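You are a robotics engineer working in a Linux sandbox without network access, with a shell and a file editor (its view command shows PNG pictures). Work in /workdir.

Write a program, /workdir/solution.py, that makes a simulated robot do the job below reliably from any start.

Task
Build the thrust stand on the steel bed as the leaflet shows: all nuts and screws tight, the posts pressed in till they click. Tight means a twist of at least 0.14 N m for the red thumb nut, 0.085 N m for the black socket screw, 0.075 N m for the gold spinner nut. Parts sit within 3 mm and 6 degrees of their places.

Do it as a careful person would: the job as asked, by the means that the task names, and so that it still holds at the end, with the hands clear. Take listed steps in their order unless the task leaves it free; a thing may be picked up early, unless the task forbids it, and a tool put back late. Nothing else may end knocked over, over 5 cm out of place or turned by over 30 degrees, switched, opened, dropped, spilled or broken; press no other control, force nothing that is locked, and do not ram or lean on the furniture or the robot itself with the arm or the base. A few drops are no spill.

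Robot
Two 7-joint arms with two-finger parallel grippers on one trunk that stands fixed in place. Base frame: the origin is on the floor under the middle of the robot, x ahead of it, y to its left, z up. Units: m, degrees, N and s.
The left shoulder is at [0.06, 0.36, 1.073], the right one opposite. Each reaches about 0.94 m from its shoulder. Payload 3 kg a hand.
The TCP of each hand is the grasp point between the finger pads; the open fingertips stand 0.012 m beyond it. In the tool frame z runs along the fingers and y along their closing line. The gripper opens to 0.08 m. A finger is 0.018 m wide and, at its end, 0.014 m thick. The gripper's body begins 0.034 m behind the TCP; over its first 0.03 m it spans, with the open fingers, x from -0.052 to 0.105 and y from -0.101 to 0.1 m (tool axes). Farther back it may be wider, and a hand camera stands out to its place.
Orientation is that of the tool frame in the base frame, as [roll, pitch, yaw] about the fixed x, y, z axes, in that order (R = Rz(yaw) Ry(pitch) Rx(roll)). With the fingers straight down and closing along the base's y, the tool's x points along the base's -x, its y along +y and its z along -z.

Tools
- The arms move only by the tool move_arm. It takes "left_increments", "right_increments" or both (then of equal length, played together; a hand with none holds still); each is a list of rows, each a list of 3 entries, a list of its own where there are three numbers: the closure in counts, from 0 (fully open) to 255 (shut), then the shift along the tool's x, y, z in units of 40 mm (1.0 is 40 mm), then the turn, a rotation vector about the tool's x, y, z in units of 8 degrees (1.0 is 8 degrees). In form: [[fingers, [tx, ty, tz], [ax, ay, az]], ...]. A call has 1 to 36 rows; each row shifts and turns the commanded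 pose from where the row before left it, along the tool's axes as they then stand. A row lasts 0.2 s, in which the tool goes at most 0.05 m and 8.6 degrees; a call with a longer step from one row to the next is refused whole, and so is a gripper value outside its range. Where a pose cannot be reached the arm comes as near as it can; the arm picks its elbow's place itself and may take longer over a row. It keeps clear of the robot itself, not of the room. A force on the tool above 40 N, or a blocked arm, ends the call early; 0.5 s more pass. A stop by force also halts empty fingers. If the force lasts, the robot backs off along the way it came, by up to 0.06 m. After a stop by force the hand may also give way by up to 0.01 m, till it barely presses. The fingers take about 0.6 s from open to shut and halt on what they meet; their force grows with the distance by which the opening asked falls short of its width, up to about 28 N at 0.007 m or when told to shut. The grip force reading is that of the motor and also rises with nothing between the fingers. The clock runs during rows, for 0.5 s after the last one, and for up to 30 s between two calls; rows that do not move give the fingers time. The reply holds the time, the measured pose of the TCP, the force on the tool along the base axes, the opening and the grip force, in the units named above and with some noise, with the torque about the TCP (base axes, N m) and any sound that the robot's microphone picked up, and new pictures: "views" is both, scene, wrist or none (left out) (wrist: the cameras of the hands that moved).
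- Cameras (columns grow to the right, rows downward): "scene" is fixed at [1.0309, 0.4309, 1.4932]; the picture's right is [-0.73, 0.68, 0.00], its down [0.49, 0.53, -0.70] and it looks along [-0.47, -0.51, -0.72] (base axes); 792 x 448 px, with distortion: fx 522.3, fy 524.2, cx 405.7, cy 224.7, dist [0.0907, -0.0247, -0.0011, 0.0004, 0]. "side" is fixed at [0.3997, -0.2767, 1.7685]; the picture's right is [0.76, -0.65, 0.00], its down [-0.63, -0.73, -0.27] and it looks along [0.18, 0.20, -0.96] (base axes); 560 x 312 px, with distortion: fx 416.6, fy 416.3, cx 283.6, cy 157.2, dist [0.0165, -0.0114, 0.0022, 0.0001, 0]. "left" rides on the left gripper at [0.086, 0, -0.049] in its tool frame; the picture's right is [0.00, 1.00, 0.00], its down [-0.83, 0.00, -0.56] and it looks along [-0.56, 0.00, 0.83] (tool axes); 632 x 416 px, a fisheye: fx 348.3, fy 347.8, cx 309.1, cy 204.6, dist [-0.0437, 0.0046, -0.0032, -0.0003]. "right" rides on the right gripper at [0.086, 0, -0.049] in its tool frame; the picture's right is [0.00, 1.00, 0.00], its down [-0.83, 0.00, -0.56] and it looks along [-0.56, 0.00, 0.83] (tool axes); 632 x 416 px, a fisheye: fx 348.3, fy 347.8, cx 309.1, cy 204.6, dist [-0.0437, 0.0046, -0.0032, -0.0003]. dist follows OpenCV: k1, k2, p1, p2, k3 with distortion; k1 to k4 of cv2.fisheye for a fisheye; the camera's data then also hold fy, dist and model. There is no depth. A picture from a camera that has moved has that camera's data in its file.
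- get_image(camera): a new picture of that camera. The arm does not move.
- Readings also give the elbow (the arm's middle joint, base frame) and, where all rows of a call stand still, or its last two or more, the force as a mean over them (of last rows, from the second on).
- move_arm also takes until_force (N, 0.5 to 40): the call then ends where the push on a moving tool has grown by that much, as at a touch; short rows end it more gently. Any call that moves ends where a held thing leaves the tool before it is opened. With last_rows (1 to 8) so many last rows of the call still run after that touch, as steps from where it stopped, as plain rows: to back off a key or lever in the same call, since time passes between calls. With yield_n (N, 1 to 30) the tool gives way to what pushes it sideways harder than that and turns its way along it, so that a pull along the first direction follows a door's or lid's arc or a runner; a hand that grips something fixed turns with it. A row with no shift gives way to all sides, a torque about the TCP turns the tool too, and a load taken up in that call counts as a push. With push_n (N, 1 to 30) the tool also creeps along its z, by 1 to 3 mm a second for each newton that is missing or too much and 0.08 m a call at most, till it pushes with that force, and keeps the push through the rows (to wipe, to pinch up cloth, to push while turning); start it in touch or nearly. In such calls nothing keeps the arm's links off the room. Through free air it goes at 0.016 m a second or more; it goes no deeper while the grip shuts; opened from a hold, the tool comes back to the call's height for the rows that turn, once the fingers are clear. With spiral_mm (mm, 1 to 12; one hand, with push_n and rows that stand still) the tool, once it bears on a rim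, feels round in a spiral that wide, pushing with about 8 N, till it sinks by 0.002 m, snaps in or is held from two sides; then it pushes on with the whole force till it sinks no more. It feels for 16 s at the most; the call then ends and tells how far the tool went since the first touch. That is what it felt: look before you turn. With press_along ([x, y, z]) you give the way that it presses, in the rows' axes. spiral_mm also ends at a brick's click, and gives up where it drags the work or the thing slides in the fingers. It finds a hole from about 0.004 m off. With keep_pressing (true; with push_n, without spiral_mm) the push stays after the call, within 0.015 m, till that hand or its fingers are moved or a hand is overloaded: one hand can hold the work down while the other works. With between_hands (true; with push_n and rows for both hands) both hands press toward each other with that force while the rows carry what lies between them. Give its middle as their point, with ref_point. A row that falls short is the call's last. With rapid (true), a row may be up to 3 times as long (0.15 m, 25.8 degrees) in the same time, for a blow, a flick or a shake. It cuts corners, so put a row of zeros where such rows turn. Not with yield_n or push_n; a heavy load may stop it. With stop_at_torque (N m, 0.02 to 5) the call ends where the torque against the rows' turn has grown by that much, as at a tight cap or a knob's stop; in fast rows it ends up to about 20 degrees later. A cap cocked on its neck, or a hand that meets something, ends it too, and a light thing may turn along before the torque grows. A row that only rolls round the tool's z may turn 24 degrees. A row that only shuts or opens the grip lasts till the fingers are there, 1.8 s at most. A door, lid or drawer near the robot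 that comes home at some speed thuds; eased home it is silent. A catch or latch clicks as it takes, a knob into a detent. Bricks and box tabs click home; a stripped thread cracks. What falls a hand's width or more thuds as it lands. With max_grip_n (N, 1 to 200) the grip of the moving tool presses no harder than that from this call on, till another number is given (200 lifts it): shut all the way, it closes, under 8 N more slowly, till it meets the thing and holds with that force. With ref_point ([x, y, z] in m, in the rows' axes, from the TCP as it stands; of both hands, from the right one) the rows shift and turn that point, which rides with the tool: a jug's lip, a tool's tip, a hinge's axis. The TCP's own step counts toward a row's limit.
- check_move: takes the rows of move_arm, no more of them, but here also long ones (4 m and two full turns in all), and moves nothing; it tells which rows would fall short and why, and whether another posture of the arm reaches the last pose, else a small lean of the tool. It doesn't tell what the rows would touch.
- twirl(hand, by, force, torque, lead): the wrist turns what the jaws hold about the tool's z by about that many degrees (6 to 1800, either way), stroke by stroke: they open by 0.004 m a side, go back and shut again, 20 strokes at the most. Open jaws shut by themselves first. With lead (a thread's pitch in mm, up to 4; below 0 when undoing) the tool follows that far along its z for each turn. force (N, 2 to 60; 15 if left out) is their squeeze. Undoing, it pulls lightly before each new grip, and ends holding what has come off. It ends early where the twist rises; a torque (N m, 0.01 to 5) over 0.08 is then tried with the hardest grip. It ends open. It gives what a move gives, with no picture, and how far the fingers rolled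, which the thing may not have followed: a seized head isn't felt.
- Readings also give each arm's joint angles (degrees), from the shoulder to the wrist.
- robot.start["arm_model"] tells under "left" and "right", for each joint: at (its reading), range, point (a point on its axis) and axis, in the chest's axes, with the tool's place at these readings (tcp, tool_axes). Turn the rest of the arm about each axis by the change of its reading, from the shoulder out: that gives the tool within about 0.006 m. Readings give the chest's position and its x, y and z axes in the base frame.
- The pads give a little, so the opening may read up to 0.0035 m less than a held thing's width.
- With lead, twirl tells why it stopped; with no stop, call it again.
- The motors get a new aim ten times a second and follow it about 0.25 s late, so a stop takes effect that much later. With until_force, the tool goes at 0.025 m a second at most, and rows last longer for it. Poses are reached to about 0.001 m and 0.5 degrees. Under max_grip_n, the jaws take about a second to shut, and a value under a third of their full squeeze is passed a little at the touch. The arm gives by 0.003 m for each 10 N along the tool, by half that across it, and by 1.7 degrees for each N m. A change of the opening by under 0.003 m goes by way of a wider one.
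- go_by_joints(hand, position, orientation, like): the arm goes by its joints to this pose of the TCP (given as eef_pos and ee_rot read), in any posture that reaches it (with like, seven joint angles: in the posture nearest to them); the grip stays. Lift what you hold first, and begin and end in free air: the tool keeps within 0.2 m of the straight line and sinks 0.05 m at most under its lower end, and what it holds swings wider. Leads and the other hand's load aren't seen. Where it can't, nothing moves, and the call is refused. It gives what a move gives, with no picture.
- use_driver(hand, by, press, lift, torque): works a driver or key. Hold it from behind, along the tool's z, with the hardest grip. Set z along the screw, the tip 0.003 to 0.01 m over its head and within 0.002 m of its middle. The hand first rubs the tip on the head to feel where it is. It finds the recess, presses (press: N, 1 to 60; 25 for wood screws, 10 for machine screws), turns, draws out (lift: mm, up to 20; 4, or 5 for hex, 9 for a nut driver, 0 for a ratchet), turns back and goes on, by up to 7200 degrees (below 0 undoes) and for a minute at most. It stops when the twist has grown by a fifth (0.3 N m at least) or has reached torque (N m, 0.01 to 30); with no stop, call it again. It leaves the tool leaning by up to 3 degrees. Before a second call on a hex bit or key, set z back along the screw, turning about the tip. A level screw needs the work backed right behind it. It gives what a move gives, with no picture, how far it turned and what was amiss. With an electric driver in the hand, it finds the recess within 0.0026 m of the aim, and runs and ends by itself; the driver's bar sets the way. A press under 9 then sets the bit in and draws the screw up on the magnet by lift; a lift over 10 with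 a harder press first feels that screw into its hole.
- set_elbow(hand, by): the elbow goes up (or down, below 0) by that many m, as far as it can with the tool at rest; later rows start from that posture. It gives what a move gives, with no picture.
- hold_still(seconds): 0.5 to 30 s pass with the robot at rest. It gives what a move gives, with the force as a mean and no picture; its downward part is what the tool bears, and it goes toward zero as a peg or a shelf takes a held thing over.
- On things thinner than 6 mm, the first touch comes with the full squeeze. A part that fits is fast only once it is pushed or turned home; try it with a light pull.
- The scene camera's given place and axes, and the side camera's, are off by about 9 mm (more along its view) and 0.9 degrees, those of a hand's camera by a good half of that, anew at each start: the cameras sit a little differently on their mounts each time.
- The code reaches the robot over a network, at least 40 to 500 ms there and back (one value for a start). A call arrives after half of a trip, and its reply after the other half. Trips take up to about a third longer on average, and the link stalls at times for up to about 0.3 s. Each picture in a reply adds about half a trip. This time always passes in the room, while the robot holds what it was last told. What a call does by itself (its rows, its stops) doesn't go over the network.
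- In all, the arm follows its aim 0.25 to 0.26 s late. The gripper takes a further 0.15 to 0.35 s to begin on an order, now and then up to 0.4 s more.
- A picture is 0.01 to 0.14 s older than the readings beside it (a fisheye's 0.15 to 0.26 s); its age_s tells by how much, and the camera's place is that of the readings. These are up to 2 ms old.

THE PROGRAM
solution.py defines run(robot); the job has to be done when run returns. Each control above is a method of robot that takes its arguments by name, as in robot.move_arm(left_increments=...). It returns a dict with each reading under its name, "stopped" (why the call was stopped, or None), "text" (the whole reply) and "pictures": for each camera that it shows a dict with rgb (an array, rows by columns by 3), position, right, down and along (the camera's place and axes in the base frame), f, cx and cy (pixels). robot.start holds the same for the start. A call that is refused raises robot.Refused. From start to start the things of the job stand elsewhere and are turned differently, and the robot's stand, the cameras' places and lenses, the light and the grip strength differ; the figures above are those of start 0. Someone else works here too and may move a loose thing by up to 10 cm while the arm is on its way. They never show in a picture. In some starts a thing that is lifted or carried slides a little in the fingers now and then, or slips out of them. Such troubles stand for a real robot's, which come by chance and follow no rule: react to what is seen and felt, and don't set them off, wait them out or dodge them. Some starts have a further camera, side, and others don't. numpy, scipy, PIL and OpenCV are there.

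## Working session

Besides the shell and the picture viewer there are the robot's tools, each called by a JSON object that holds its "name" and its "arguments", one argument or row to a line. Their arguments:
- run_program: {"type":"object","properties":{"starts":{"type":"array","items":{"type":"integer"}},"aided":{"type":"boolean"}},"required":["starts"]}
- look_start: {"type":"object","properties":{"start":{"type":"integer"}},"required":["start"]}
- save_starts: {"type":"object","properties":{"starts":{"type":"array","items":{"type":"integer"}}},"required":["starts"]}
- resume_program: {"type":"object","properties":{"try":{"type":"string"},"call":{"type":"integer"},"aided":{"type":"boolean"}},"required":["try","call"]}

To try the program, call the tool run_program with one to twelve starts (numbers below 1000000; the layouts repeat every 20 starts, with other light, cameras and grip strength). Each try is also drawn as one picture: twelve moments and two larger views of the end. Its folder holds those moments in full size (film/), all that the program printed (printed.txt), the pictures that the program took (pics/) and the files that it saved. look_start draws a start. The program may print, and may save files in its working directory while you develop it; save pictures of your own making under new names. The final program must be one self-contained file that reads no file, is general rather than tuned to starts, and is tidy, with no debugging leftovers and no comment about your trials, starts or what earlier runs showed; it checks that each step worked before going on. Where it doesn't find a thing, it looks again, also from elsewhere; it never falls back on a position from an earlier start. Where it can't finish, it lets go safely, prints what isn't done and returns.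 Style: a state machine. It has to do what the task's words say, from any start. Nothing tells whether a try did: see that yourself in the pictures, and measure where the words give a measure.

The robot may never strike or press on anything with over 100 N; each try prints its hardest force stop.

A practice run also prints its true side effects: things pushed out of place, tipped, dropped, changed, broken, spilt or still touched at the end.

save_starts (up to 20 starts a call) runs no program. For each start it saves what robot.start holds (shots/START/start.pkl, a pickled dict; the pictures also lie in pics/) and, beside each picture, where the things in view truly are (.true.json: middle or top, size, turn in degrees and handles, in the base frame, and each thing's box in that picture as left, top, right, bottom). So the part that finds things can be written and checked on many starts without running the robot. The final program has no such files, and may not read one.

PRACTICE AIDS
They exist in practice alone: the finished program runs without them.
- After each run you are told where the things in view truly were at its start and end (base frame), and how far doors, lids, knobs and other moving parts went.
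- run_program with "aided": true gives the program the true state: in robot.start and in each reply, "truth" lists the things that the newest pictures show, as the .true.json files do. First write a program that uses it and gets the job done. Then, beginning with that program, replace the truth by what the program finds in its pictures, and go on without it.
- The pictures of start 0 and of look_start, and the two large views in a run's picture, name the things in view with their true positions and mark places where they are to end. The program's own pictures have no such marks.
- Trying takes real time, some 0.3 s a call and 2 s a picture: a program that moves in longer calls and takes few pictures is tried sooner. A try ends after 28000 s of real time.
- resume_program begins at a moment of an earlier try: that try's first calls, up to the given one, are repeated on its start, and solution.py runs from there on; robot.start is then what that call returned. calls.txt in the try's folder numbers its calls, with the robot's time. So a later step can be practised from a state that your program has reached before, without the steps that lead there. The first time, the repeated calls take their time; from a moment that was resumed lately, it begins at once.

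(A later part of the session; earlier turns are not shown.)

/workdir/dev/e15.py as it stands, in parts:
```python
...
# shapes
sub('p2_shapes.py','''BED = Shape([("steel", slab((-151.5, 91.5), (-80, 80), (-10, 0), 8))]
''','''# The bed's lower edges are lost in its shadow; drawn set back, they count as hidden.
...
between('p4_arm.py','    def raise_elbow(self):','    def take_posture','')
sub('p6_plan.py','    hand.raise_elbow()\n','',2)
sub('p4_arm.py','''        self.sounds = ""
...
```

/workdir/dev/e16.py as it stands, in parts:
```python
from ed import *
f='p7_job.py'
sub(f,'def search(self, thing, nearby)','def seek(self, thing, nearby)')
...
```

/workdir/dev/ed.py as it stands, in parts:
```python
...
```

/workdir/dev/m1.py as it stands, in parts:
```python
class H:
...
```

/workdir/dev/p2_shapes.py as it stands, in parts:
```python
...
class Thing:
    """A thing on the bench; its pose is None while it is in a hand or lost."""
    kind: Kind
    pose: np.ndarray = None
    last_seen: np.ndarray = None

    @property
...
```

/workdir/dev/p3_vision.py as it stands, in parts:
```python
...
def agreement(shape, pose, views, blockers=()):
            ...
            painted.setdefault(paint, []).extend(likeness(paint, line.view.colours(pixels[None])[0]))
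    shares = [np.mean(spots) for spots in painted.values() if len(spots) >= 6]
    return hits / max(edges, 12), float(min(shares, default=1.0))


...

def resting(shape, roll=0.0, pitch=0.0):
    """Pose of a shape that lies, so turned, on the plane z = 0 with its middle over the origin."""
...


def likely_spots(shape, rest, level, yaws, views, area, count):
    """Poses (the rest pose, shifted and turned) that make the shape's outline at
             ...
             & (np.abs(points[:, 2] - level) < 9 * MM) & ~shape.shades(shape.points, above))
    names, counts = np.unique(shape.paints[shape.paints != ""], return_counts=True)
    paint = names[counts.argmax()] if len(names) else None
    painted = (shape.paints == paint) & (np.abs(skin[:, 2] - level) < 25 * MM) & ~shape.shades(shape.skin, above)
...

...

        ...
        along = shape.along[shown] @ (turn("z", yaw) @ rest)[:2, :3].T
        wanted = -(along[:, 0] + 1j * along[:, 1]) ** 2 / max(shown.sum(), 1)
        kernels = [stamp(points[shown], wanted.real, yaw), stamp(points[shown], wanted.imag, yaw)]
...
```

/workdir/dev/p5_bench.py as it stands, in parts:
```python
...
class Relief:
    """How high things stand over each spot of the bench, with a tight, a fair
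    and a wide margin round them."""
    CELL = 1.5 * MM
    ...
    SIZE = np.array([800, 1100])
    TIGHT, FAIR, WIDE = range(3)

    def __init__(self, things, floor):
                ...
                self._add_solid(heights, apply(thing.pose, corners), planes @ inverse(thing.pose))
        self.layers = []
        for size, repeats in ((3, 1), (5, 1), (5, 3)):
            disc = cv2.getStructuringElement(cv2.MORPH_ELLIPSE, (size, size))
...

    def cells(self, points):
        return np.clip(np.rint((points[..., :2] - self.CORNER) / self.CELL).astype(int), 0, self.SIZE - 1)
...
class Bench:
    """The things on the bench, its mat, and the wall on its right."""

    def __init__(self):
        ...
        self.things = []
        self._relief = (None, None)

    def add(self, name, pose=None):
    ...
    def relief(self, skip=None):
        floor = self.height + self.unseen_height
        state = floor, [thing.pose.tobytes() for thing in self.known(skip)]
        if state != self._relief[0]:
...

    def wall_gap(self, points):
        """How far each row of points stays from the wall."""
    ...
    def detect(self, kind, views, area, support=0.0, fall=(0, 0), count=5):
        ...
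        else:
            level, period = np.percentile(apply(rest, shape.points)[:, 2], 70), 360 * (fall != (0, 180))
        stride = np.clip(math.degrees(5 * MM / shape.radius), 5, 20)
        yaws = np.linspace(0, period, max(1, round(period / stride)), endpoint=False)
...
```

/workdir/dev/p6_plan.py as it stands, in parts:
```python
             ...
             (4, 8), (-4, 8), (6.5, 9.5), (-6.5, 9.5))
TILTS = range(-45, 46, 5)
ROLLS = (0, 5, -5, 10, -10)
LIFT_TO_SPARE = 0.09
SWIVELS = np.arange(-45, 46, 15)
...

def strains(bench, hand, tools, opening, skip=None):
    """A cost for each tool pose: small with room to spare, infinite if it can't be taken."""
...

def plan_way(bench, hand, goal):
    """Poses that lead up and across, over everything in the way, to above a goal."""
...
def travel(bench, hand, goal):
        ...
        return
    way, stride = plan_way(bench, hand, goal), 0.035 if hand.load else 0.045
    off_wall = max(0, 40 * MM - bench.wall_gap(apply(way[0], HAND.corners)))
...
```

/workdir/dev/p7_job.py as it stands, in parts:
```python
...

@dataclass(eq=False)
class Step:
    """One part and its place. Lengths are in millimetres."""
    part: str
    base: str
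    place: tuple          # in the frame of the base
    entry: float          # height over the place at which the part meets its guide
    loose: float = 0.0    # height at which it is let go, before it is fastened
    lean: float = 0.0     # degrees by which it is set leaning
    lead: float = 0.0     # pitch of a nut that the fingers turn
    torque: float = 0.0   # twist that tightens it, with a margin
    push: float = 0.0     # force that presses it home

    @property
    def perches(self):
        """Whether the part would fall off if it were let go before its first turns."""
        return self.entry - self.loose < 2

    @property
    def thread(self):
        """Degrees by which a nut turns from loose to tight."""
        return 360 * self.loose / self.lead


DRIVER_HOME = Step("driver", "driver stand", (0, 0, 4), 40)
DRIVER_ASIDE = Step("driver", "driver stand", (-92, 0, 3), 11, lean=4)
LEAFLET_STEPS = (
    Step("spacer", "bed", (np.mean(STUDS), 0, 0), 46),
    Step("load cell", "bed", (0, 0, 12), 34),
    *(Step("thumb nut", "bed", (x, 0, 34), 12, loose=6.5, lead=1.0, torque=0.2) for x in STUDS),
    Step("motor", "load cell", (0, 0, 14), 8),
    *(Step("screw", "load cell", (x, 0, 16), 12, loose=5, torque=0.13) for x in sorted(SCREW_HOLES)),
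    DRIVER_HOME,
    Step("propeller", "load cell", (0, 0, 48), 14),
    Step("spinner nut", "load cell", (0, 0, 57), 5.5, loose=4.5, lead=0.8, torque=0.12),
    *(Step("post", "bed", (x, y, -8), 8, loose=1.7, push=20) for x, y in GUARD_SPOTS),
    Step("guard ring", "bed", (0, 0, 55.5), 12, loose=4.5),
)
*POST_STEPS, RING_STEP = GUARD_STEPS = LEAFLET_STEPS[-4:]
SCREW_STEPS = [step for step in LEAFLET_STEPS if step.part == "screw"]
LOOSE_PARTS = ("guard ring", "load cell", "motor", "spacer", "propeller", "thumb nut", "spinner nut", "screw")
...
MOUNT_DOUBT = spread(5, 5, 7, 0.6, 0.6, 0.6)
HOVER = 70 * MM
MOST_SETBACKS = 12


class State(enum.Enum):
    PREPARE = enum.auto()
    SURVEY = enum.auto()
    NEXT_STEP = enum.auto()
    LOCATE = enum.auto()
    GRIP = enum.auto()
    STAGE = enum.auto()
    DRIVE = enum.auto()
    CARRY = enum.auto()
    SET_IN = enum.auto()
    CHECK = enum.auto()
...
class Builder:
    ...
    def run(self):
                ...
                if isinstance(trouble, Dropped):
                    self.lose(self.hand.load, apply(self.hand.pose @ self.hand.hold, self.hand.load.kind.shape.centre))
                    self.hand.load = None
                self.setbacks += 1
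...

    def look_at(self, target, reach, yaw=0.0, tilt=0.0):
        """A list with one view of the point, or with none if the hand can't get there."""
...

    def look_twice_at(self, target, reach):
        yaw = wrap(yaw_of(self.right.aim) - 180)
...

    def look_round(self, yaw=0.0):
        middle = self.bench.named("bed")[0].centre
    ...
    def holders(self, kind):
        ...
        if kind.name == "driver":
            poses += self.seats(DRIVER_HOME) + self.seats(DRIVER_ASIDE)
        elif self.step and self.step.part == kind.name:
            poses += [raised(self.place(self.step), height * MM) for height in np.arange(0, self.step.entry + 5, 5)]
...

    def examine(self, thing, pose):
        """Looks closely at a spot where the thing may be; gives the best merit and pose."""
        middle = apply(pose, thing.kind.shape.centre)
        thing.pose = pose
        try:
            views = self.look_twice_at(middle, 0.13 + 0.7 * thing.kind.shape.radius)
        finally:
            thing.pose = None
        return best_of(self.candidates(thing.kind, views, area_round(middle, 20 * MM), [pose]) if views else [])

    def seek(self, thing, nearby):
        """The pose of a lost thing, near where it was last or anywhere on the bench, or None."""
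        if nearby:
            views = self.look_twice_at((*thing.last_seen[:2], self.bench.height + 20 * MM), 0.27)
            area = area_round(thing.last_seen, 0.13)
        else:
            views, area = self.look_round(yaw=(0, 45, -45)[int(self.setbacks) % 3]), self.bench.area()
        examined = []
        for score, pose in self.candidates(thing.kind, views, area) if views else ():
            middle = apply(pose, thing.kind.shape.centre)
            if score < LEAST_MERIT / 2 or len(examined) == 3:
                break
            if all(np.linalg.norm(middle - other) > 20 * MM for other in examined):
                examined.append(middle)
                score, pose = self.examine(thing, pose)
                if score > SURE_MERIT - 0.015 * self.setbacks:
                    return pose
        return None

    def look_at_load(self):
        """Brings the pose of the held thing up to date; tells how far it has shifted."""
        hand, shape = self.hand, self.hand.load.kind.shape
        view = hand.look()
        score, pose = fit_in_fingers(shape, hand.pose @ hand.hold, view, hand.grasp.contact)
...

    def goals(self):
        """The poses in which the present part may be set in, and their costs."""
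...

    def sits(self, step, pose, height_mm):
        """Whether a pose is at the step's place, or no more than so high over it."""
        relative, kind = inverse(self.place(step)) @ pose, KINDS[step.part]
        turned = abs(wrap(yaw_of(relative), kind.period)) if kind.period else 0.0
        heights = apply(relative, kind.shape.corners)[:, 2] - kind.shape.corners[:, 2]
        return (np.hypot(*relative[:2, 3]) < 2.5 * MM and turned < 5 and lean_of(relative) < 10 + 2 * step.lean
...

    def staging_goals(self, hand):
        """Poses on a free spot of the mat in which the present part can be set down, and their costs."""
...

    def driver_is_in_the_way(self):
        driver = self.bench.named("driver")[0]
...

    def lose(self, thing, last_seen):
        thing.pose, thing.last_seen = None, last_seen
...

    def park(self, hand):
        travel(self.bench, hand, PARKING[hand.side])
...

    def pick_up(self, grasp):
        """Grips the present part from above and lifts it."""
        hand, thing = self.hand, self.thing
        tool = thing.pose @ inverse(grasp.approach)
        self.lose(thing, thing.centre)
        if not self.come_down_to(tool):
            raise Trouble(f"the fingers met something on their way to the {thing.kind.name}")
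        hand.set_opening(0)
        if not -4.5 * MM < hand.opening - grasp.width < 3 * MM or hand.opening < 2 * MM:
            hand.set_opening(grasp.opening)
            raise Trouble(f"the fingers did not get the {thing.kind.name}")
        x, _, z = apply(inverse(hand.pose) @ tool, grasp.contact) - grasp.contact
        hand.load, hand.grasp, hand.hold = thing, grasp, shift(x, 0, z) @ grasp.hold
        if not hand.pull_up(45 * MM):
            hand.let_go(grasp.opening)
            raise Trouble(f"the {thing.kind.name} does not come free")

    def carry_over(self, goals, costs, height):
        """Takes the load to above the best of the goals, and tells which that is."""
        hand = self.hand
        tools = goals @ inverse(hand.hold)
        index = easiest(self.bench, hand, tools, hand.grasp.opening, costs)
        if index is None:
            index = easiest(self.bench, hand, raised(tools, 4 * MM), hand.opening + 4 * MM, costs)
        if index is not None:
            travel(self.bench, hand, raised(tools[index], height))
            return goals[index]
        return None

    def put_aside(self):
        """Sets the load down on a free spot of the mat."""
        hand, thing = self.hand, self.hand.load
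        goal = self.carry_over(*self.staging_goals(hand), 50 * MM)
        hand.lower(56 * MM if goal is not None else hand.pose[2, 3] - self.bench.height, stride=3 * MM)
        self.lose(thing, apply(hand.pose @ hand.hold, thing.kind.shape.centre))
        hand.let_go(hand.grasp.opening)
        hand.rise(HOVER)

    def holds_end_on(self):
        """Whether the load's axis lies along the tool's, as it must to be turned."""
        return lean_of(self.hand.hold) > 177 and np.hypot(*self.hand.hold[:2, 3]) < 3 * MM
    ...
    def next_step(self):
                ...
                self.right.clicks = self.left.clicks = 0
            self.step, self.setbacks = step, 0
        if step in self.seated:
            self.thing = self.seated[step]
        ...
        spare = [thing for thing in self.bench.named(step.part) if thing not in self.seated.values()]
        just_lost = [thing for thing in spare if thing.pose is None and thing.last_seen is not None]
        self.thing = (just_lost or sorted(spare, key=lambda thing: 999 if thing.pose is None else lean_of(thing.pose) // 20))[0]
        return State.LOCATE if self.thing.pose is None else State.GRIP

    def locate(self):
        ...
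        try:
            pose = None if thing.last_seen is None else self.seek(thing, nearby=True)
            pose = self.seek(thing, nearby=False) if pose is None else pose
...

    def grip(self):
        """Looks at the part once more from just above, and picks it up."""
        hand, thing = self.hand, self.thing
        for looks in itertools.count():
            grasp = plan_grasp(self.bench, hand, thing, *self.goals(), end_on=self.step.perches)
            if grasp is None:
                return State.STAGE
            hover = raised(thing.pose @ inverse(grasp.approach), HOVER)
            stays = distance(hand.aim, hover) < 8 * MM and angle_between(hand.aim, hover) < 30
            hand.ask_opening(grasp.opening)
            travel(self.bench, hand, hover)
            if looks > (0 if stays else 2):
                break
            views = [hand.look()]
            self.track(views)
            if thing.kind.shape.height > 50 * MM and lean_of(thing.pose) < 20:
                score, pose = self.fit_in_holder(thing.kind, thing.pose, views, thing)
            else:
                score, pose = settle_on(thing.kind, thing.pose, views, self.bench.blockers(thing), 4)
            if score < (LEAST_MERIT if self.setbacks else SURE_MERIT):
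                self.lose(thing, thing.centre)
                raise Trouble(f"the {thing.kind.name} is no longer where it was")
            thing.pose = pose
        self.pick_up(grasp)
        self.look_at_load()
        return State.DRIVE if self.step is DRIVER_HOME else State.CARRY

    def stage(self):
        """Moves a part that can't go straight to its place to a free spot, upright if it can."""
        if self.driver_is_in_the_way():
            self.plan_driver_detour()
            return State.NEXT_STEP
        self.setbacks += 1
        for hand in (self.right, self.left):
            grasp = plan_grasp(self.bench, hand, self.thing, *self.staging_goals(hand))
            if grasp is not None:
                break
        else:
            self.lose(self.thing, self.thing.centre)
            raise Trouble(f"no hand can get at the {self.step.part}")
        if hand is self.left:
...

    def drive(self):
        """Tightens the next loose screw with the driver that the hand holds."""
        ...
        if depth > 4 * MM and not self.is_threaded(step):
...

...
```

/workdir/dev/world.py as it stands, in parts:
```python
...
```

```bash
cd /workdir/dev; cat > e17.py <<'EOF'
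from ed import *
# ---------------- shapes
f='p2_shapes.py'
between(f,'@dataclass(eq=False)\nclass Kind:','@dataclass(eq=False)\nclass Thing:','''@dataclass(eq=False)
class Kind:
    """A sort of thing. Lengths are in millimetres, in the shape's own frame.

    rests tells the (roll, pitch) of each way it can lie, the nearest to upright
    first, and from what lean it settles that way when let go."""
    name: str
    shape: Shape
    level: float         # height of the outline that shows from above
    period: float = 0.0  # it looks the same after such a turn; 0: round
    grips: tuple = ()    # sets of grips, the best first
    rests: dict = None

    @property
    def propped_rests(self):
        """(roll, pitch) of the ways it can lie with one side up on something."""
        steps = range(-30, 31, 15)
        tilts = itertools.product(steps if self.period else [0], steps)
        return [(roll + aside, pitch + along) for aside, along in tilts if 0 < math.hypot(aside, along) < 35
                for roll, pitch in self.rests if abs(pitch) != 90 or not self.period]

    def leans_from_rests(self, ups):
        """Angles (..., rests) between directions of the shape and those that point up in its rests."""
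        twins = np.array([turn("z", yaw) for yaw in np.arange(0, 360, self.period or 5)])
        rest_ups = apply_each(twins, np.array([resting(self.shape, *rest)[2, :3] for rest in self.rests]))
        return np.degrees(np.arccos(np.clip(np.einsum("...k,trk->...tr", ups, rest_ups).max(-2), -1, 1)))


def resting(shape, roll=0.0, pitch=0.0):
    """Pose of a shape that lies, so turned, on the plane z = 0 with its middle over the origin."""
    pose = turn("y", pitch) @ turn("x", roll)
    x, y, _ = apply(pose, shape.centre)
    return shift(-x, -y, -apply(pose, shape.corners)[:, 2].min()) @ pose


def grips(width, lines, *points):
    """A set of grips: the width between the pads, and pairs of a point between them and their closing line."""
    return width * MM, [(np.array(point) * MM, line) for point in points for line in lines]


BY_X, BY_Y, BY_Z = np.eye(3)[:, None]
ANY_SIDE = circle(1, sides=48)[:24]
HEX_FACES = ANY_SIDE[4::8]
WALL_GRIPS = 4.5 * MM, [((71.4 * line + 11 * UP) * MM, line)
                        for index, line in enumerate(circle(1)) if 1 < index % 8 < 7]
KINDS = {kind.name: kind for kind in (
    Kind("bed", BED, 0, 360),
    Kind("leaflet", LEAFLET, 5, 360),
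    Kind("rack", RACK, 14, 180),
    Kind("driver stand", DRIVER_STAND, 14, 360),
    Kind("propeller stand", PROPELLER_STAND, 5, 180),
    Kind("spacer", SPACER, 12, 180,
         (grips(24, BY_Y, (0, 0, 10)), grips(71, BY_X, (0, 0, 10)), grips(12, BY_Z, (0, 0, 6)),
          grips(24, BY_Y, (-22, 0, 10), (22, 0, 10)), grips(12, BY_Z, (-22, 0, 6), (22, 0, 6))),
         {(0, 0): 36, (90, 0): 10}),
    Kind("load cell", CELL, 22, 360,
         (grips(24, BY_Y, (-53.5, 0, 11)), grips(22, BY_Z, (-53.5, 0, 11)),
          grips(24, BY_Y, (-84, 0, 11), (-23, 0, 11)), grips(22, BY_Z, (-84, 0, 11), (-23, 0, 11))),
         {(0, 0): 10, (0, 90): 3, (0, -90): 3, (90, 0): 10, (-90, 0): 10, (180, 0): 10}),
    Kind("thumb nut", THUMB_NUT, 14, 0,
         (grips(20, ANY_SIDE, (0, 0, 10)), grips(20, ANY_SIDE, (0, 0, 5)), grips(14, BY_Z, (0, 0, 7))),
         {(0, 0): 31, (0, 90): 26, (0, 180): 20}),
    Kind("motor", MOTOR, 14, 180,
         (grips(32, BY_Y, (0, 0, 12)), grips(66, BY_X, (0, 0, 12)), grips(28, ANY_SIDE, (0, 0, 26))),
         {(0, 0): 32, (96, 0): 12, (0, 118): 25, (127, 0): 10}),
    Kind("screw", SCREW, 17, 0,
         (grips(10, ANY_SIDE, (0, 0, 17)), grips(10, ANY_SIDE, (0, 0, 15)), grips(18, BY_Z, (0, 0, 9))),
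         {(0, 0): 3, (0, 81): 40, (0, 180): 10}),
    Kind("driver", DRIVER, 143, 60,
         (grips(23, HEX_FACES, (0, 0, 113)), grips(23, HEX_FACES, (0, 0, 85))),
         {(90, 0): 35}),
    Kind("propeller", PROPELLER, 5, 180,
         (grips(13.5, BY_Y, (0, 0, 8.5)), grips(13.5, BY_Y, (0, 0, 2)), grips(14.5, BY_Y, (-30, 0.5, 5), (30, -0.5, 5))),
         {(0, 0): 76, (180, 0): 20}),
    Kind("spinner nut", SPINNER, 12, 0,
         (grips(16, ANY_SIDE, (0, 0, 9.5)), grips(22, BY_Z, (0, 0, 11))),
         {(0, 0): 28, (0, 92): 20}),
    Kind("post", POST, 63, 0,
         tuple(grips(13, ANY_SIDE, (0, 0, height)) for height in (47, 57, 28)),
         {(0, 92): 20}),
    Kind("guard ring", RING, 16, 120, (WALL_GRIPS,), {(0, 0): 10}),
)}


''')
sub(f,'''    """A thing on the bench; its pose is None while it is in a hand or lost."""
    kind: Kind
    pose: np.ndarray = None
    last_seen: np.ndarray = None
''','''    """A thing on the bench; its pose is None while it is in a hand or lost."""
    kind: Kind
    pose: np.ndarray = None
    last_pose: np.ndarray = None
''')
# ---------------- vision
f='p3_vision.py'
between(f,'def resting(shape','def likely_spots(','')
sub(f,'''    shares = [np.mean(spots) for spots in painted.values() if len(spots) >= 6]
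''','''    shares = [np.mean(painted[paint]) if len(painted.get(paint, ())) >= 6 else 0.4
              for paint in set(shape.paints) - {""}]
''')
sub(f,'''    names, counts = np.unique(shape.paints[shape.paints != ""], return_counts=True)
''','''    if not shown.any():
        return []
    names, counts = np.unique(shape.paints[shape.paints != ""], return_counts=True)
''')
sub(f,'/ max(shown.sum(), 1)','/ shown.sum()')
# ---------------- bench
f='p5_bench.py'
sub(f,'''    """How high things stand over each spot of the bench, with a tight, a fair
    and a wide margin round them."""''','''    """How high things stand over each spot of the bench, with margins from tight to wide round them."""''')
sub(f,'TIGHT, FAIR, WIDE = range(3)','TIGHT, SNUG, FAIR, WIDE = range(4)')
between(f,'        self.layers = []\n        for size, repeats','    def cells(self','''        self.layers = [cv2.dilate(heights, cv2.getStructuringElement(cv2.MORPH_ELLIPSE, (size, size)))
                       for size in (3, 5, 7, 19)]

''')
sub(f,'''    """The things on the bench, its mat, and the wall on its right."""''','''    """The things on the bench, its mat, and the wall on its right.
    snags are tool poses at which something has lately gone wrong."""''')
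sub(f,'''        self._relief = (None, None)
''','''        self.snags = []
        self._reliefs = {}
''')
between(f,'        state = floor, [thing','    def wall_gap(','''        state = floor, *(thing.pose.tobytes() for thing in self.known(skip))
        if state not in self._reliefs:
            self._reliefs = dict(list(self._reliefs.items())[-1:])
            self._reliefs[state] = Relief(self.known(skip), floor)
        return self._reliefs[state]

''')
sub(f,'''            level, period = np.percentile(apply(rest, shape.points)[:, 2], 70), 360 * (fall != (0, 180))
''','''            heights, period = apply(rest, shape.points)[:, 2], 360 * (fall != (0, 180))
            level = np.percentile(heights, 70 if np.ptp(heights) < 0.15 else 100)
''')
# ---------------- planning
f='p6_plan.py'
sub(f,'TILTS = range(-45, 46, 5)','TILTS = np.arange(-90, 46, 5)')
between(f,'def strains(','def plan_way(','''def strains(bench, hand, tools, openings, skip=None):
    """A cost for each tool pose, at which the fingers take the given openings:
    small with room to spare, infinite if it can't be taken."""
    _, firsts, copies = np.unique(tools.reshape(-1, 16).round(4) + 0.0, axis=0,
                                  return_index=True, return_inverse=True)
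    tools, relief = tools[firsts], bench.relief(skip)
    costs = np.zeros(len(tools))
    for snag in bench.snags:
        apart = inverse(snag) @ tools
        costs += 5 * ((np.linalg.norm(apart[:, :3, 3], axis=1) < 12 * MM) & (apart.trace(0, 1, 2) > 3.9))

    def charge(chosen, room, least, ample, weight=1):
        costs[chosen] += np.where(room < least, np.inf, weight * ramp(room, ample, least))
        return np.flatnonzero(np.isfinite(costs))

    alive = np.arange(len(tools))
    jaws = [fingers(opening) for opening in np.atleast_1d(openings)]
    for shapes, margin, least, cramps in ((jaws, Relief.TIGHT, 0.9 * MM, (2.5, 0.7)),
                                          ([HAND], Relief.FAIR, 4 * MM, (1.5,))):
        corners = apply_each(tools[alive], np.vstack([shape.corners for shape in shapes]))
        charge(alive, bench.wall_gap(corners), 1.5 * MM, 15 * MM, 3)
        alive = charge(alive, relief.headroom(corners, margin), least, 2 * least, 0)
        points = apply_each(tools[alive], np.vstack([shape.cloud for shape in shapes]))
        for wider, cramp in enumerate(cramps, margin + 1):
            costs[alive] += cramp * (relief.headroom(points, wider) < least)
        alive = charge(alive, relief.headroom(points, margin), least, 2 * least)
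    for lift in (0, LIFT_TO_SPARE):
        if len(alive):
            joints, room = hand.arm.solve(raised(tools[alive], lift))
            costs[alive] += 0.05 * np.abs(joints[:, 6] - hand.joints[6])
            charge(alive, link_gaps(bench, hand, joints, skip).min(1), 4 * MM, 30 * MM, 2)
            alive = charge(alive, room, 3, 18)
    return costs[copies.ravel()]


def easiest(bench, hand, tools, openings, extra=0.0, skip=None):
    """The index of the best of some tool poses, or None."""
    tools = np.asarray(tools)
    costs = strains(bench, hand, tools, openings, skip) + extra
    return int(costs.argmin()) if np.isfinite(costs.min()) else None


def grip_frames(thing, pairs):
    """The tool frames that close on a thing along the most level lines of a set of grips."""
    down = -thing.pose[:3, 2] if lean_of(thing.pose) < 20 else -UP
    lines = np.array([thing.pose[:3, :3] @ line for _, line in pairs])
    most_slope = min(0.62, np.abs(lines @ down).min() + 0.05)
    frames = []
    for (point, _), line in zip(pairs, lines):
        for side in (line, -line) if abs(line @ down) < most_slope else ():
            across = unit(np.cross(side, down))
            frames.append(shift(*apply(thing.pose, point)))
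            frames[-1][:3, :3] = np.stack([across, side, np.cross(across, side)], 1)
    return np.array(frames)


def grasp_groups(thing):
    """Ways to grip a thing, the best first: (cost, width, frames on the thing, frames in which
    the fingers shut, tilt, spot on the pads, opening). Where the two frames differ, the pads
    turn the thing as they shut."""
    groups = []
    for rank, (width, pairs) in enumerate(thing.kind.grips):
        frames = grip_frames(thing, pairs)
        if not len(frames):
            continue
        slopes = np.degrees(np.arctan(-frames[:, 2, 1] / frames[:, 2, 2]))
        stances = [(0, frames, spare) for spare in (16, 8)]
        if np.abs(slopes).max() > 4:
            levelled = frames @ np.array([turn("x", slope) for slope in slopes])
            stances += [(1, levelled, spare) for spare in (20, 12)]
        if thing.kind.shape.radius < 20 * MM:
            stances += [(abs(roll), frames @ turn("x", roll), 8) for roll in ROLLS]
        for (misfit, shutting, spare), tilt, spot in itertools.product(stances, TILTS, PAD_SPOTS):
            cost = 3 * rank + misfit + abs(tilt) / 8 + math.dist(spot, PAD_MIDDLE) / 4 + 2 * (spare < 16)
            contact = np.array([spot[0], 0, spot[1]]) * MM
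            groups.append((cost, width, frames, shutting, tilt, contact, min(FULL_OPENING, width + spare * MM)))
    return sorted(groups, key=lambda group: group[0])


def plan_grasp(bench, hand, thing, goals, end_on=False):
    """The best grasp that can be had both where the thing is and at one of its goals, or None.
    goals gives poses and their costs for an array of holds. With end_on, the thing's axis must
    come to lie along the tool's."""
    best_cost, best, probes = np.inf, None, thing.kind.shape.probes
    for cost, width, frames, shutting, tilt, contact, opening in grasp_groups(thing):
        if cost > best_cost - 0.5:
            break
        stance = turn("y", -tilt) @ shift(*-contact)
        tools, holds = shutting @ stance, inverse(frames @ stance) @ thing.pose
        usable = bench.relief().headroom(apply_each(tools, fingers(opening).cloud), Relief.TIGHT) > 0.9 * MM
        if end_on:
            usable &= (holds[:, 2, 2] < -0.999) & (abs(contact[0]) < MM) & (shutting is frames)
        if not usable.any():
            continue
        tools, holds = tools[usable], holds[usable]
        costs = cost + strains(bench, hand, tools, (width, opening), thing)
        alive = [index for index in np.flatnonzero(costs < best_cost)
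                 if HAND.depth(apply(holds[index], probes)).min() > 1.5 * MM
                 and fingers(width + 3 * MM).depth(apply(holds[index], probes)).min() > 0]
        if not alive:
            continue
        tools, holds = tools[alive], holds[alive]
        poses, extra = goals(holds)
        costs = costs[alive, None] + extra
        hopeful = costs < best_cost
        if hopeful.any():
            placing = (poses @ inverse(holds)[:, None])[hopeful]
            costs[hopeful] += strains(bench, hand, placing, (width, opening), thing)
        if costs.min() < best_cost:
            best_cost, index = costs.min(), costs.min(1).argmin()
            best = Grasp(inverse(tools[index]) @ thing.pose, holds[index], contact, width, opening)
    return best


def free_spots(bench, hands, thing):
    """The middles of three wide free patches of the mat, other than the thing's own, that the hands reach well."""
    relief, radius = bench.relief(thing), thing.kind.shape.radius
    free = cv2.distanceTransform(np.uint8(relief.layers[0] < bench.height + MM), cv2.DIST_L2, 5) * relief.CELL
    (front, back), (right, left) = bench.mat
    inset = max(radius + 20 * MM, 60 * MM)
    spots = np.mgrid[front + inset:back - inset:0.01, right + 0.12:left - inset:0.01].reshape(2, -1).T
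    merits = np.minimum(free[tuple(relief.cells(spots).T)], inset + 50 * MM)
    for hand in hands:
        span = np.linalg.norm(spots - hand.arm.points[0, :2], axis=1)
        merits -= np.maximum(0, np.abs(span - 0.55) - 0.13) + 0.01 * np.abs(span - 0.55)
    chosen = [apply(thing.last_pose if thing.pose is None else thing.pose, thing.kind.shape.centre)[:2]]
    for apart in (30 * MM, 80 * MM, 80 * MM):
        merits[np.linalg.norm(spots - chosen[-1], axis=1) < apart] -= 1
        chosen.append(spots[merits.argmax()])
    return chosen[1:]


def set_downs(bench, hands, thing):
    """Goals at which a thing can be let go on the mat, so that it settles as near to upright as may be."""
    kind, relief = thing.kind, bench.relief(thing)
    tools = np.array([pointing_down((0, 0, 0), 0, tilt) for tilt in TILTS])
    lowest = np.minimum(apply_each(tools, fingers(0).corners)[..., 2].min(1) - 1.2 * MM,
                        apply_each(tools, HAND.corners)[..., 2].min(1) - 5 * MM)
    stands = np.array([flat(*spot, bench.height, yaw)
                       for spot in free_spots(bench, hands, thing) for yaw in range(0, 360, 30)])
    probes = kind.shape.probes[::len(kind.shape.probes) // 60 + 1]

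    def goals(holds):
        poses = tools @ holds[:, None]
        bottoms = (poses[..., 2, :3] @ kind.shape.corners.T).min(-1) + poses[..., 2, 3]
        falls, leans = np.maximum(0, bottoms - lowest), kind.leans_from_rests(poses[..., 2, :3])
        costs = np.where(leans < list(kind.rests.values()), 15 * np.arange(len(kind.rests)) + leans / 6, np.inf)
        costs = costs.min(-1) + np.where(falls < MOST_FALL, falls / MM, np.inf) + np.abs(TILTS) / 20
        poses[..., :2, 3] = -poses[..., :2, :3] @ kind.shape.centre
        poses[..., 2, 3] += falls - bottoms
        best = np.arange(len(holds))[:, None], costs.argsort(1)[:, :3]
        poses = (stands @ poses[best][:, :, None]).reshape(-1, 4, 4)
        crowded = relief.headroom(apply_each(poses, probes), Relief.WIDE) < -MM
        costs = np.where(crowded, np.inf, np.repeat(costs[best], len(stands)))
        return poses.reshape(len(holds), -1, 4, 4), costs.reshape(len(holds), -1)

    return goals


def plan_view(bench, hand, target, reach, yaw, tilt, earlier=()):
    """A tool pose from which the camera sees a point, about as asked and not as in earlier views, or None."""
    options = list(itertools.product((1, 1.25, 1.6), range(-180, 180, 15), range(-30, 31, 10)))
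    costs = np.array([8 * (farther - 1) + abs(aside) / 25 + abs(more) / 12 for farther, aside, more in options])
    tools = np.array([pointing_down(target, yaw + aside, tilt + more)
                      @ shift(*(-farther * reach * CAMERA_SIGHT - CAMERA_ON_TOOL))
                      for farther, aside, more in options])
    eyes = apply_each(tools, CAMERA_ON_TOOL[None])[:, 0]
    for shape, pose in bench.blockers():
        costs += 4 * shape.shades(apply(inverse(pose), eyes), apply(inverse(pose), target))
    for view in earlier:
        costs += 5 * (unit(eyes - target) @ unit(view.pose[:3, 3] - target) > math.cos(math.radians(20)))
    costs -= costs.min()
    for chosen in (costs < 2, costs < 5, costs < np.inf):
        index = easiest(bench, hand, tools[chosen], FULL_OPENING, costs[chosen])
        if index is not None:
            return tools[chosen][index]
    return None


''')
sub(f,'ROLLS = (0, 5, -5, 10, -10)\n','ROLLS = (5, -5, 10, -10)\nMOST_FALL = 8 * MM\n')
sub(f,'0.035 if hand.load else 0.045','0.02 if hand.load else 0.045')
# ---------------- job
f='p7_job.py'
sub(f,'''                    self.lose(self.hand.load, apply(self.hand.pose @ self.hand.hold, self.hand.load.kind.shape.centre))
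''','''                    self.lose(self.hand.load, self.hand.pose @ self.hand.hold)
''')
between(f,'    def look_at(self','    def look_round(','''    def look_at(self, target, reach, yaw=0.0, tilt=0.0, earlier=()):
        """A list with one view of the point, or with none if the hand can't get there."""
        tool = plan_view(self.bench, self.right, np.array(target), reach, yaw, tilt, earlier)
        if tool is None:
            return []
        self.right.ask_opening(FULL_OPENING)
        travel(self.bench, self.right, tool)
        return [self.right.look()]

    def look_from_sides(self, target, reach, yaws=None):
        """Views of a point from some sides; unless told, from the hand's own and one across it."""
        own, views = wrap(yaw_of(self.right.aim) - 180), []
        for yaw in yaws or (own, own - math.copysign(90, own - 30)):
            views += self.look_at(target, reach, yaw, 0 if views else -10, views)
        return views

''')
s=open(f).read().replace('look_twice_at','look_from_sides'); open(f,'w').write(s)
sub(f,'''            poses += self.seats(DRIVER_HOME) + self.seats(DRIVER_ASIDE)
''','''            poses += [seat for yaw in (0, -20, 20) for seat in self.seats(DRIVER_HOME, yaw)] + self.seats(DRIVER_ASIDE)
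''')
between(f,'    def examine(self','    def look_at_load(','''    def examine(self, thing, pose):
        """Looks closely at a spot where the thing may be; gives its pose there, or None."""
        middle = apply(pose, thing.kind.shape.centre)
        yaws = [yaw + 25 * (int(self.setbacks) % 3) for yaw in (-95, 25, 145)]
        thing.pose = pose
        try:
            views = self.look_from_sides(middle, 0.13 + 0.7 * thing.kind.shape.radius, yaws)
        finally:
            thing.pose = None
        score, pose = best_of(self.candidates(thing.kind, views, area_round(middle, 20 * MM), [pose]) if views else [])
        return pose if score > SURE_MERIT - 0.015 * self.setbacks else None

    def likely_poses(self, thing):
        """Where a lost thing may be: where it was left, near there, or anywhere on the bench."""
        bench, shape = self.bench, thing.kind.shape

        def likeliest(views, area):
            middles = []
            for score, pose in self.candidates(thing.kind, views, area) if views else ():
                middle = apply(pose, shape.centre)
                if score > LEAST_MERIT / 2 and len(middles) < 3:
                    if all(np.linalg.norm(middle - other) > 20 * MM for other in middles):
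                        middles.append(middle)
                        yield pose

        if thing.last_pose is not None:
            if apply(thing.last_pose, shape.corners)[:, 2].min() < bench.height + 15 * MM:
                yield thing.last_pose
            spot = (*apply(thing.last_pose, shape.centre)[:2], bench.height + 20 * MM)
            yield from likeliest(self.look_from_sides(spot, 0.27), area_round(spot, 0.13))
        yield from likeliest(self.look_round(yaw=(0, 45, -45)[int(self.setbacks) % 3]), bench.area())

''')
between(f,'    def goals(self):','    def sits(self','''    def goals(self, _holds):
        """The poses in which the present part may be set in, however it is held, and their costs."""
        step, period = self.step, self.thing.kind.period
        yaws = np.arange(0, 360, period if period > 60 else 7.5)
        rest = raised(self.place(step), step.loose * MM) @ turn("x", step.lean)
        costs = 10.0 * (yaws != 0) * (step.part == "driver")
        return np.array([rest @ turn("z", yaw) for yaw in yaws]), costs

''')
sub(f,'if kind.period else 0.0\n','if kind.period > 60 else 0.0\n')
between(f,'    def staging_goals(self','    def driver_is_in_the_way(','')
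between(f,'    def lose(self','    def park(self','''    def lose(self, thing, last_pose=None):
        thing.pose, thing.last_pose = None, thing.pose if last_pose is None else last_pose
        self.seated = {step: other for step, other in self.seated.items() if other is not thing}

    def snag(self, tool, what):
        """A trouble that makes later plans shun this pose of the tool."""
        self.bench.snags.append(tool)
        return Trouble(what)

''')
between(f,'    def pick_up(self','    def holds_end_on(','''    def pick_up(self, grasp):
        """Grips the present part from above and lifts it."""
        hand, thing = self.hand, self.thing
        tool = thing.pose @ inverse(grasp.approach)
        self.lose(thing)
        if not self.come_down_to(tool):
            raise self.snag(tool, f"the fingers met something on their way to the {thing.kind.name}")
        hand.set_opening(0)
        if not -4.5 * MM < hand.opening - grasp.width < 3 * MM or hand.opening < 2 * MM:
            hand.set_opening(grasp.opening)
            raise self.snag(tool, f"the fingers did not get the {thing.kind.name}")
        x, _, z = apply(inverse(hand.pose) @ tool, grasp.contact) - grasp.contact
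        hand.load, hand.grasp, hand.hold = thing, grasp, shift(x, 0, z) @ grasp.hold
        if not hand.pull_up(45 * MM):
            hand.let_go(grasp.opening)
            raise self.snag(tool, f"the {thing.kind.name} does not come free")

    def carry_over(self, goals, height):
        """Takes the load to above the best of its goals, and tells which that is."""
        hand = self.hand
        poses, costs = goals(hand.hold[None])
        poses, costs = poses.reshape(-1, 4, 4), costs.ravel()
        tools = poses @ inverse(hand.hold)
        index = easiest(self.bench, hand, tools, (hand.grasp.width, hand.grasp.opening), costs)
        if index is None:
            index = easiest(self.bench, hand, raised(tools, 4 * MM), hand.opening + 4 * MM, costs)
        if index is not None:
            travel(self.bench, hand, raised(tools[index], height))
            return poses[index]
        return None

    def put_aside(self):
        """Sets the load down on a free spot of the mat."""
        hand, thing = self.hand, self.hand.load
        goal = self.carry_over(set_downs(self.bench, {hand, self.right}, thing), 50 * MM)
        hand.lower(52 * MM if goal is not None else hand.pose[2, 3] - self.bench.height, stride=3 * MM)
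        self.lose(thing, hand.pose @ hand.hold)
        hand.let_go(hand.grasp.opening)
        hand.rise(hover_height(thing.kind, thing.last_pose, hand.pose))

''')
sub(f,'''MOST_SETBACKS = 12

''','''MOST_SETBACKS = 12


def hover_height(kind, pose, tool):
    """How far over a tool pose the fingers are well clear of the thing between them."""
    return max(70 * MM, apply(pose, kind.shape.corners)[:, 2].max() - tool[2, 3] + 40 * MM)


def hover_pose(thing, grasp):
    tool = thing.pose @ inverse(grasp.approach)
    return raised(tool, hover_height(thing.kind, thing.pose, tool))

''')
sub(f,'HOVER = 70 * MM\n','')
sub(f,'''            self.step, self.setbacks = step, 0
''','''            self.step, self.setbacks, self.bench.snags = step, 0, []
''')
between(f,'        just_lost = [','        return State.LOCATE if','''        if self.thing not in spare:
            self.thing = min(spare, key=lambda thing: thing.pose is None)
''')
between(f,'            pose = None if thing.last_seen','        finally:\n            bench.unseen_height = 0.0','''            found = (self.examine(thing, guess) for guess in self.likely_poses(thing))
            pose = next((pose for pose in found if pose is not None), None)
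''')
between(f,'    def grip(self):','    def drive(self):','''    def grip(self):
        """Looks at the part once more from just above, and picks it up."""
        hand, thing = self.hand, self.thing
        for looks in itertools.count():
            grasp = plan_grasp(self.bench, hand, thing, self.goals, end_on=self.step.perches)
            if grasp is None:
                return State.STAGE
            hover = hover_pose(thing, grasp)
            stays = distance(hand.aim, hover) < 8 * MM and angle_between(hand.aim, hover) < 30
            hand.ask_opening(grasp.opening)
            travel(self.bench, hand, hover)
            if looks > (0 if stays else 2):
                break
            self.look_again_at(thing)
        self.pick_up(grasp)
        self.look_at_load()
        return State.DRIVE if self.step is DRIVER_HOME else State.CARRY

    def stage(self):
        """Moves a part that can't go straight to its place to a free spot, and turns it toward upright."""
        thing = self.thing
        for hand in (self.right, self.left):
            grasp = plan_grasp(self.bench, hand, thing, set_downs(self.bench, {hand, self.right}, thing))
            if grasp is not None:
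                break
            if self.driver_is_in_the_way():
                self.plan_driver_detour()
                return State.NEXT_STEP
        else:
            self.lose(thing)
            self.setbacks += 2
            raise Trouble(f"no hand can get at the {self.step.part}")
        self.setbacks += 1
        if hand is self.left:
            self.park(self.right)
        self.hand = hand
        hand.ask_opening(grasp.opening)
        travel(self.bench, hand, hover_pose(thing, grasp))
        self.pick_up(grasp)
        if hand is self.right:
            self.look_at_load()
        self.put_aside()
        return State.RECOVER

''')
sub(f,'''    def look_at_load(self):''','''    def look_again_at(self, thing):
        """Brings the pose of a thing under the hand up to date, unless other things hide it."""
        views, shape = [self.hand.look()], thing.kind.shape
        self.track(views)
        blockers = self.bench.blockers(thing)
        if share_in_sight(shape, thing.pose, views, blockers) < 0.3:
            return
        if shape.height > 50 * MM and lean_of(thing.pose) < 20:
            score, pose = self.fit_in_holder(thing.kind, thing.pose, views, thing)
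        else:
            score, pose = settle_on(thing.kind, thing.pose, views, blockers, 4)
        if score < (LEAST_MERIT if self.setbacks else SURE_MERIT):
            self.lose(thing)
            raise Trouble(f"the {thing.kind.name} is no longer where it was")
        thing.pose = pose

    def look_at_load(self):''')
sub(f,'self.lose(self.seated[step], head())','self.lose(self.seated[step])')
sub(f,'self.carry_over(*self.goals(), (step','self.carry_over(self.goals, (step')
between(f,'        hand.follow([raised(tool, hand.aim[2, 3] - tool[2, 3])])','        self.feel_in(height, guided)','''        foot, over = apply(hand.hold, centre * (1, 1, 0)), raised(tool, hand.aim[2, 3] - tool[2, 3])
        hand.follow([over])
        hand.home_in(over, foot)
        if hand.lower(hand.pose[2, 3] - start[2, 3]) and height() > guided + 5 * MM:
            raise self.snag(tool, f"the {step.part} touched something too early")
        hand.home_in(start, foot)
''')
sub(f,'raise Trouble(f"the {step.part} did not go in")','raise self.snag(tool, f"the {step.part} did not go in")')
sub(f,'''        self.lose(thing, thing.centre)
        raise Trouble(f"the {step.part} is not seen''','''        self.lose(thing)
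        raise Trouble(f"the {step.part} is not seen''')
sub(f,'opening = (nut.kind.grips[0][2] + 12) * MM','opening = nut.kind.grips[0][0] + 12 * MM')
EOF
python3 e17.py && grep -n "last_seen\|staging_goals\|HOVER\|\.falls\|rights_itself" p*.py tail.py hook_b.py world.py
python3 - <<'EOF'
from lib import *
from scipy.spatial import ConvexHull
# stable rests of the motor from its hull
H=ConvexHull(MOTOR.corners); 
vol=[ConvexHull(c).volume for c,_ in MOTOR.solids]; com=sum(v*c.mean(0) for v,(c,_) in zip(vol,MOTOR.solids))/sum(vol); print('com',com*1e3)
for ax,name in ((0,'pitch'),(1,'roll')):
    a=np.radians(np.arange(0,181,1.)); up=np.zeros((len(a),3)); up[:,ax]=np.sin(a); up[:,2]=np.cos(a)
    h=-((MOTOR.corners-com)@up.T).min(0)
    print(name,[(i,round(h[i]*1e3,2),'min' if h[i]<h[i-1] else 'max') for i in range(1,180) if (h[i]-h[i-1])*(h[i+1]-h[i])<0])
print(len(HAND.cloud),len(fingers(0.03).cloud))
EOF
```

```text
com [-0.    0.   15.22]
pitch [(65, np.float64(36.34), 'max'), (132, np.float64(23.79), 'min'), (176, np.float64(32.87), 'max')]
roll [(46, np.float64(22.08), 'max'), (96, np.float64(15.78), 'min'), (176, np.float64(32.87), 'max')]
4087 1077
```

```bash
cd /workdir/dev; python3 - <<'EOF'
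from lib import *
import re
for run in ('018_start33','018_start29','018_start37','018_start22','018_start40'):
    try: V=loadp(run)
    except Exception as e: print(run,e); continue
    last=None
    for v in V:
        for n,p in v.things:
            if n=='motor' and p is not None and lean_of(p)>20 and (last is None or distance(p,last)>0.003):
                last=p; print(run,v.n,ps(p),'up in part',p[2,:3].round(2),'low %.1f'%(apply(p,MOTOR.corners)[:,2].min()*1e3),[ (t['tilt'],t['centre']) for t in v.truth if 'motor' in t['name']])
EOF
```

```text
018_start33 225 (568.6,-182.1,767.3 y-94.3 l96.0) up in part [-0.    0.99 -0.1 ] low 749.9 [(96, [0.545, -0.18, 0.765])]
018_start33 249 (501.4,-262.8,769.3 y-4.3 l126.5) up in part [ 0.3   0.75 -0.59] low 738.7 [(126, [0.504, -0.282, 0.756])]
018_start29 300 (405.6,-282.9,756.5 y146.4 l96.0) up in part [ 0.    0.99 -0.1 ] low 739.1 [(96, [0.419, -0.262, 0.755])]
018_start37 [Errno 2] No such file or directory: '/workdir/runs/018_start37/pics.pk'
```

```bash
cd /workdir/dev; python3 - <<'EOF'
from ed import *
sub('p2_shapes.py','{(0, 0): 32, (96, 0): 12, (0, 118): 25, (127, 0): 10}','{(0, 0): 38, (96, 0): 25, (128, 17): 10, (128, -17): 10, (0, 132): 10}')
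sub('p2_shapes.py','for roll, pitch in self.rests if abs(pitch) != 90 or not self.period]','for roll, pitch in self.rests if not (pitch and self.period)]')
sub('t9.py','*b.goals()','b.goals')
between('t9.py',"            if b.driver_is_in_the_way()","        out.append('%s %s'","""            for h in (b.right,b.left):
                G2=plan_grasp(b.bench,h,th,set_downs(b.bench,{h,b.right},th)); o+=' stage-%s:%s'%(h.side,gs(G2,th))
                if G2 or b.driver_is_in_the_way(): break
            if not G2 and b.driver_is_in_the_way(): b.plan_driver_detour(); out.append('DETOUR'); continue
""")
sub('world.py',"return 'r%d '","t2=t@turn('y',180); tl=np.degrees(np.arcsin(t2[2,0]))\n    return 'r%d '")
sub('world.py',"round(lean_of(t@turn('y',180)))","round(tl)")
sub('tail.py',"sc,P=olde(s,thing,pose); say('    #%d examine %.2f'%(CUR['r']._n,sc),_ps(P),_err(thing.kind.shape,P)); return sc,P","P=olde(s,thing,pose); say('    #%d examine'%CUR['r']._n,_ps(P),_err(thing.kind.shape,P)); return P")
EOF
(python3 t9.py 0 1 2 3 4 5 6 7 8 9 > /tmp/a.txt 2>&1 &) ; python3 t9.py 10 11 12 13 14 15 16 17 18 19 > /tmp/b.txt 2>&1; sleep 5; cat /tmp/a.txt /tmp/b.txt | sed 's/ t0 w[0-9]*+16 c(0,4)//g'
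```

```text
0 space t0 w24+16 c(0,7) | load  | thumb | thumb | motor | screw t0 w10+16 c(2.5,4) | screw t0 w10+16 c(2.5,4) | drive | prope t0 w13+16 c(0,7) | spinn | post | post | post | guard t-35 w4+16 c(0,9.5) 8s
1 space t0 w71+9 c(0,7) | load  t-5 w24+16 c(0,4) | thumb | thumb | motor t-5 w32+16 c(0,4) | screw t10 w10+16 c(-6.5,9.5) | screw t0 w10+16 c(-2.5,4) | drive | prope t0 w13+16 c(0,7) | spinn NONE stage-right:t-5 w16+16 c(0,7) | post | post | post | guard 11s
2 space t0 w71+9 c(-4,8) | load  t-10 w24+16 c(0,4) | thumb | thumb | motor t0 w32+8 c(-2.5,4) | screw t0 w10+16 c(2.5,4) | screw t0 w10+16 c(-2.5,4) | drive | prope t0 w13+16 c(0,7) | spinn | post | post | post | guard 2s
3 space t0 w24+16 c(0,9.5) | load  | thumb | thumb | motor t-30 w32+16 c(0,7) | screw t0 w10+16 c(2.5,4) | screw t-5 w10+16 c(5.5,5) | drive | prope | spinn t0 w16+16 c(0,7) | post | post | post | guard 3s
4 space t-5 w24+16 c(0,9.5) | load  | thumb | thumb | motor | screw t0 w10+16 c(2.5,4) | screw t0 w10+16 c(-2.5,4) | drive | prope | spinn | post | post | post | guard 2s
5 space t15 w71+9 c(0,9.5) | load  t-10 w24+16 c(0,4) | thumb t-10 w20+16 c(0,7) | thumb | motor t0 w28+16 c(-5.5,5) | screw t-5 w10+16 c(5.5,5) | screw t0 w10+16 c(-2.5,4) | drive | prope t0 w13+16 c(0,7) | spinn NONE stage-right:t-10 w16+16 c(0,7) | post | post | post | guard t-10 w4+16 c(0,4) 10s
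6 space t0 w24+16 c(0,7) | load  t-5 w24+16 c(0,4) | thumb | thumb | motor | screw t-5 w10+16 c(5.5,5) | screw t0 w10+16 c(-2.5,4) | drive | prope t0 w13+16 c(0,7) | spinn | post | post | post | guard 3s
7 space t-5 w24+16 c(0,9.5) | load  | thumb t0 w20+16 c(2.5,4) | thumb | motor t-5 w32+16 c(0,4) | screw t-5 w10+16 c(5.5,5) | screw t-10 w10+16 c(4,8) | drive | prope | spinn | post | post | post | guard 5s
8 space t0 w24+16 c(6.5,9.5) | load  | thumb | thumb | motor t0 w32+16 c(-2.5,4) | screw t-5 w10+16 c(5.5,5) | screw t0 w10+16 c(-2.5,4) | drive | prope t0 w13+16 c(0,7) | spinn | post | post | post | guard 3s
9 space t0 w24+16 c(0,9.5) | load  | thumb | thumb | motor t-10 w32+16 c(0,4) | screw t0 w10+16 c(2.5,4) | screw t-15 w10+8 c(6.5,9.5) | drive | prope t0 w13+16 c(0,7) | spinn | post | post | post | guard 6s
10 space t0 w24+16 c(0,7) | load  t-10 w24+16 c(0,4) | thumb | thumb | motor t-5 w28+16 c(0,4) | screw t-10 w10+16 c(4,8) | screw t0 w10+16 c(-2.5,4) | drive | prope | spinn NONE stage-right:t-10 w16+16 c(0,7) | post | post | post | guard 9s
11 space t0 w24+16 c(0,9.5) | load  t-10 w24+16 c(0,4) | thumb t-5 w20+16 c(0,4) | thumb | motor t-15 w32+16 c(0,7) | screw t0 w10+16 c(5.5,5) | screw t-10 w10+16 c(-5.5,5) | drive | prope | spinn | post | post | post | guard 6s
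12 space t0 w71+9 c(0,9.5) | load  | thumb | thumb t-5 w20+16 c(0,4) | motor t-5 w28+16 c(0,4) | screw t-5 w10+16 c(5.5,5) | screw t0 w10+16 c(-2.5,4) | drive | prope | spinn | post | post | post | guard 3s
13 space t0 w71+9 c(0,9.5) | load  t-5 w24+16 c(0,4) | thumb | thumb | motor t-5 w32+16 c(0,4) | screw t-5 w10+16 c(5.5,5) | DETOUR | drive | screw r5 t10 w10+8 c(-6.5,9.5) | drive | prope t0 w13+16 c(0,7) | spinn | post | post | post | guard 58s
14 space t-20 w71+9 c(0,9.5) | load  t-5 w24+16 c(0,4) | thumb | thumb | motor t-10 w32+16 c(0,4) | screw t0 w10+16 c(2.5,4) | screw t0 w10+16 c(-2.5,4) | drive | prope | spinn | post | post | post | guard 3s
15 space t0 w24+16 c(0,9.5) | load  | thumb | thumb | motor | screw t-5 w10+16 c(5.5,5) | screw t0 w10+16 c(2.5,4) | drive | prope t0 w13+16 c(0,7) | spinn NONE stage-right:t-5 w16+16 c(0,7) | post | post | post | guard 6s
16 space t0 w71+9 c(0,7) | load  | thumb t-5 w20+16 c(0,4) | thumb t-5 w20+16 c(0,7) | motor t-5 w32+16 c(0,4) | screw t0 w10+16 c(2.5,4) | screw t5 w10+16 c(-5.5,5) | drive | prope t0 w13+16 c(0,7) | spinn NONE stage-right:t5 w16+16 c(-4,8) | post | post | post | guard 12s
17 space t0 w71+9 c(0,9.5) | load  | thumb | thumb t-5 w20+16 c(0,4) | motor t-15 w32+16 c(0,4) | screw t0 w10+16 c(2.5,4) | screw t0 w10+16 c(-2.5,4) | drive | prope | DETOUR | drive | spinn NONE stage-right:t5 w16+16 c(-6.5,9.5) | drive | post | post | post | guard 16s
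18 space t-5 w24+16 c(0,9.5) | load  t-10 w24+16 c(0,4) | thumb | thumb t-5 w20+16 c(0,4) | motor t-25 w32+16 c(0,7) | screw t-10 w10+16 c(4,8) | screw t0 w10+16 c(-2.5,4) | drive | prope | spinn NONE stage-right:t10 w16+16 c(-4,8) | post | post | post | guard 10s
19 space t0 w71+9 c(0,7) | load  t-10 w24+16 c(0,4) | thumb | thumb | motor t0 w32+16 c(0,7) | screw t0 w10+16 c(2.5,4) | screw t0 w10+16 c(-2.5,4) | drive | prope t0 w13+16 c(0,7) | spinn NONE stage-right:t-5 w16+16 c(0,7) | post | post | post | guard 5s
```

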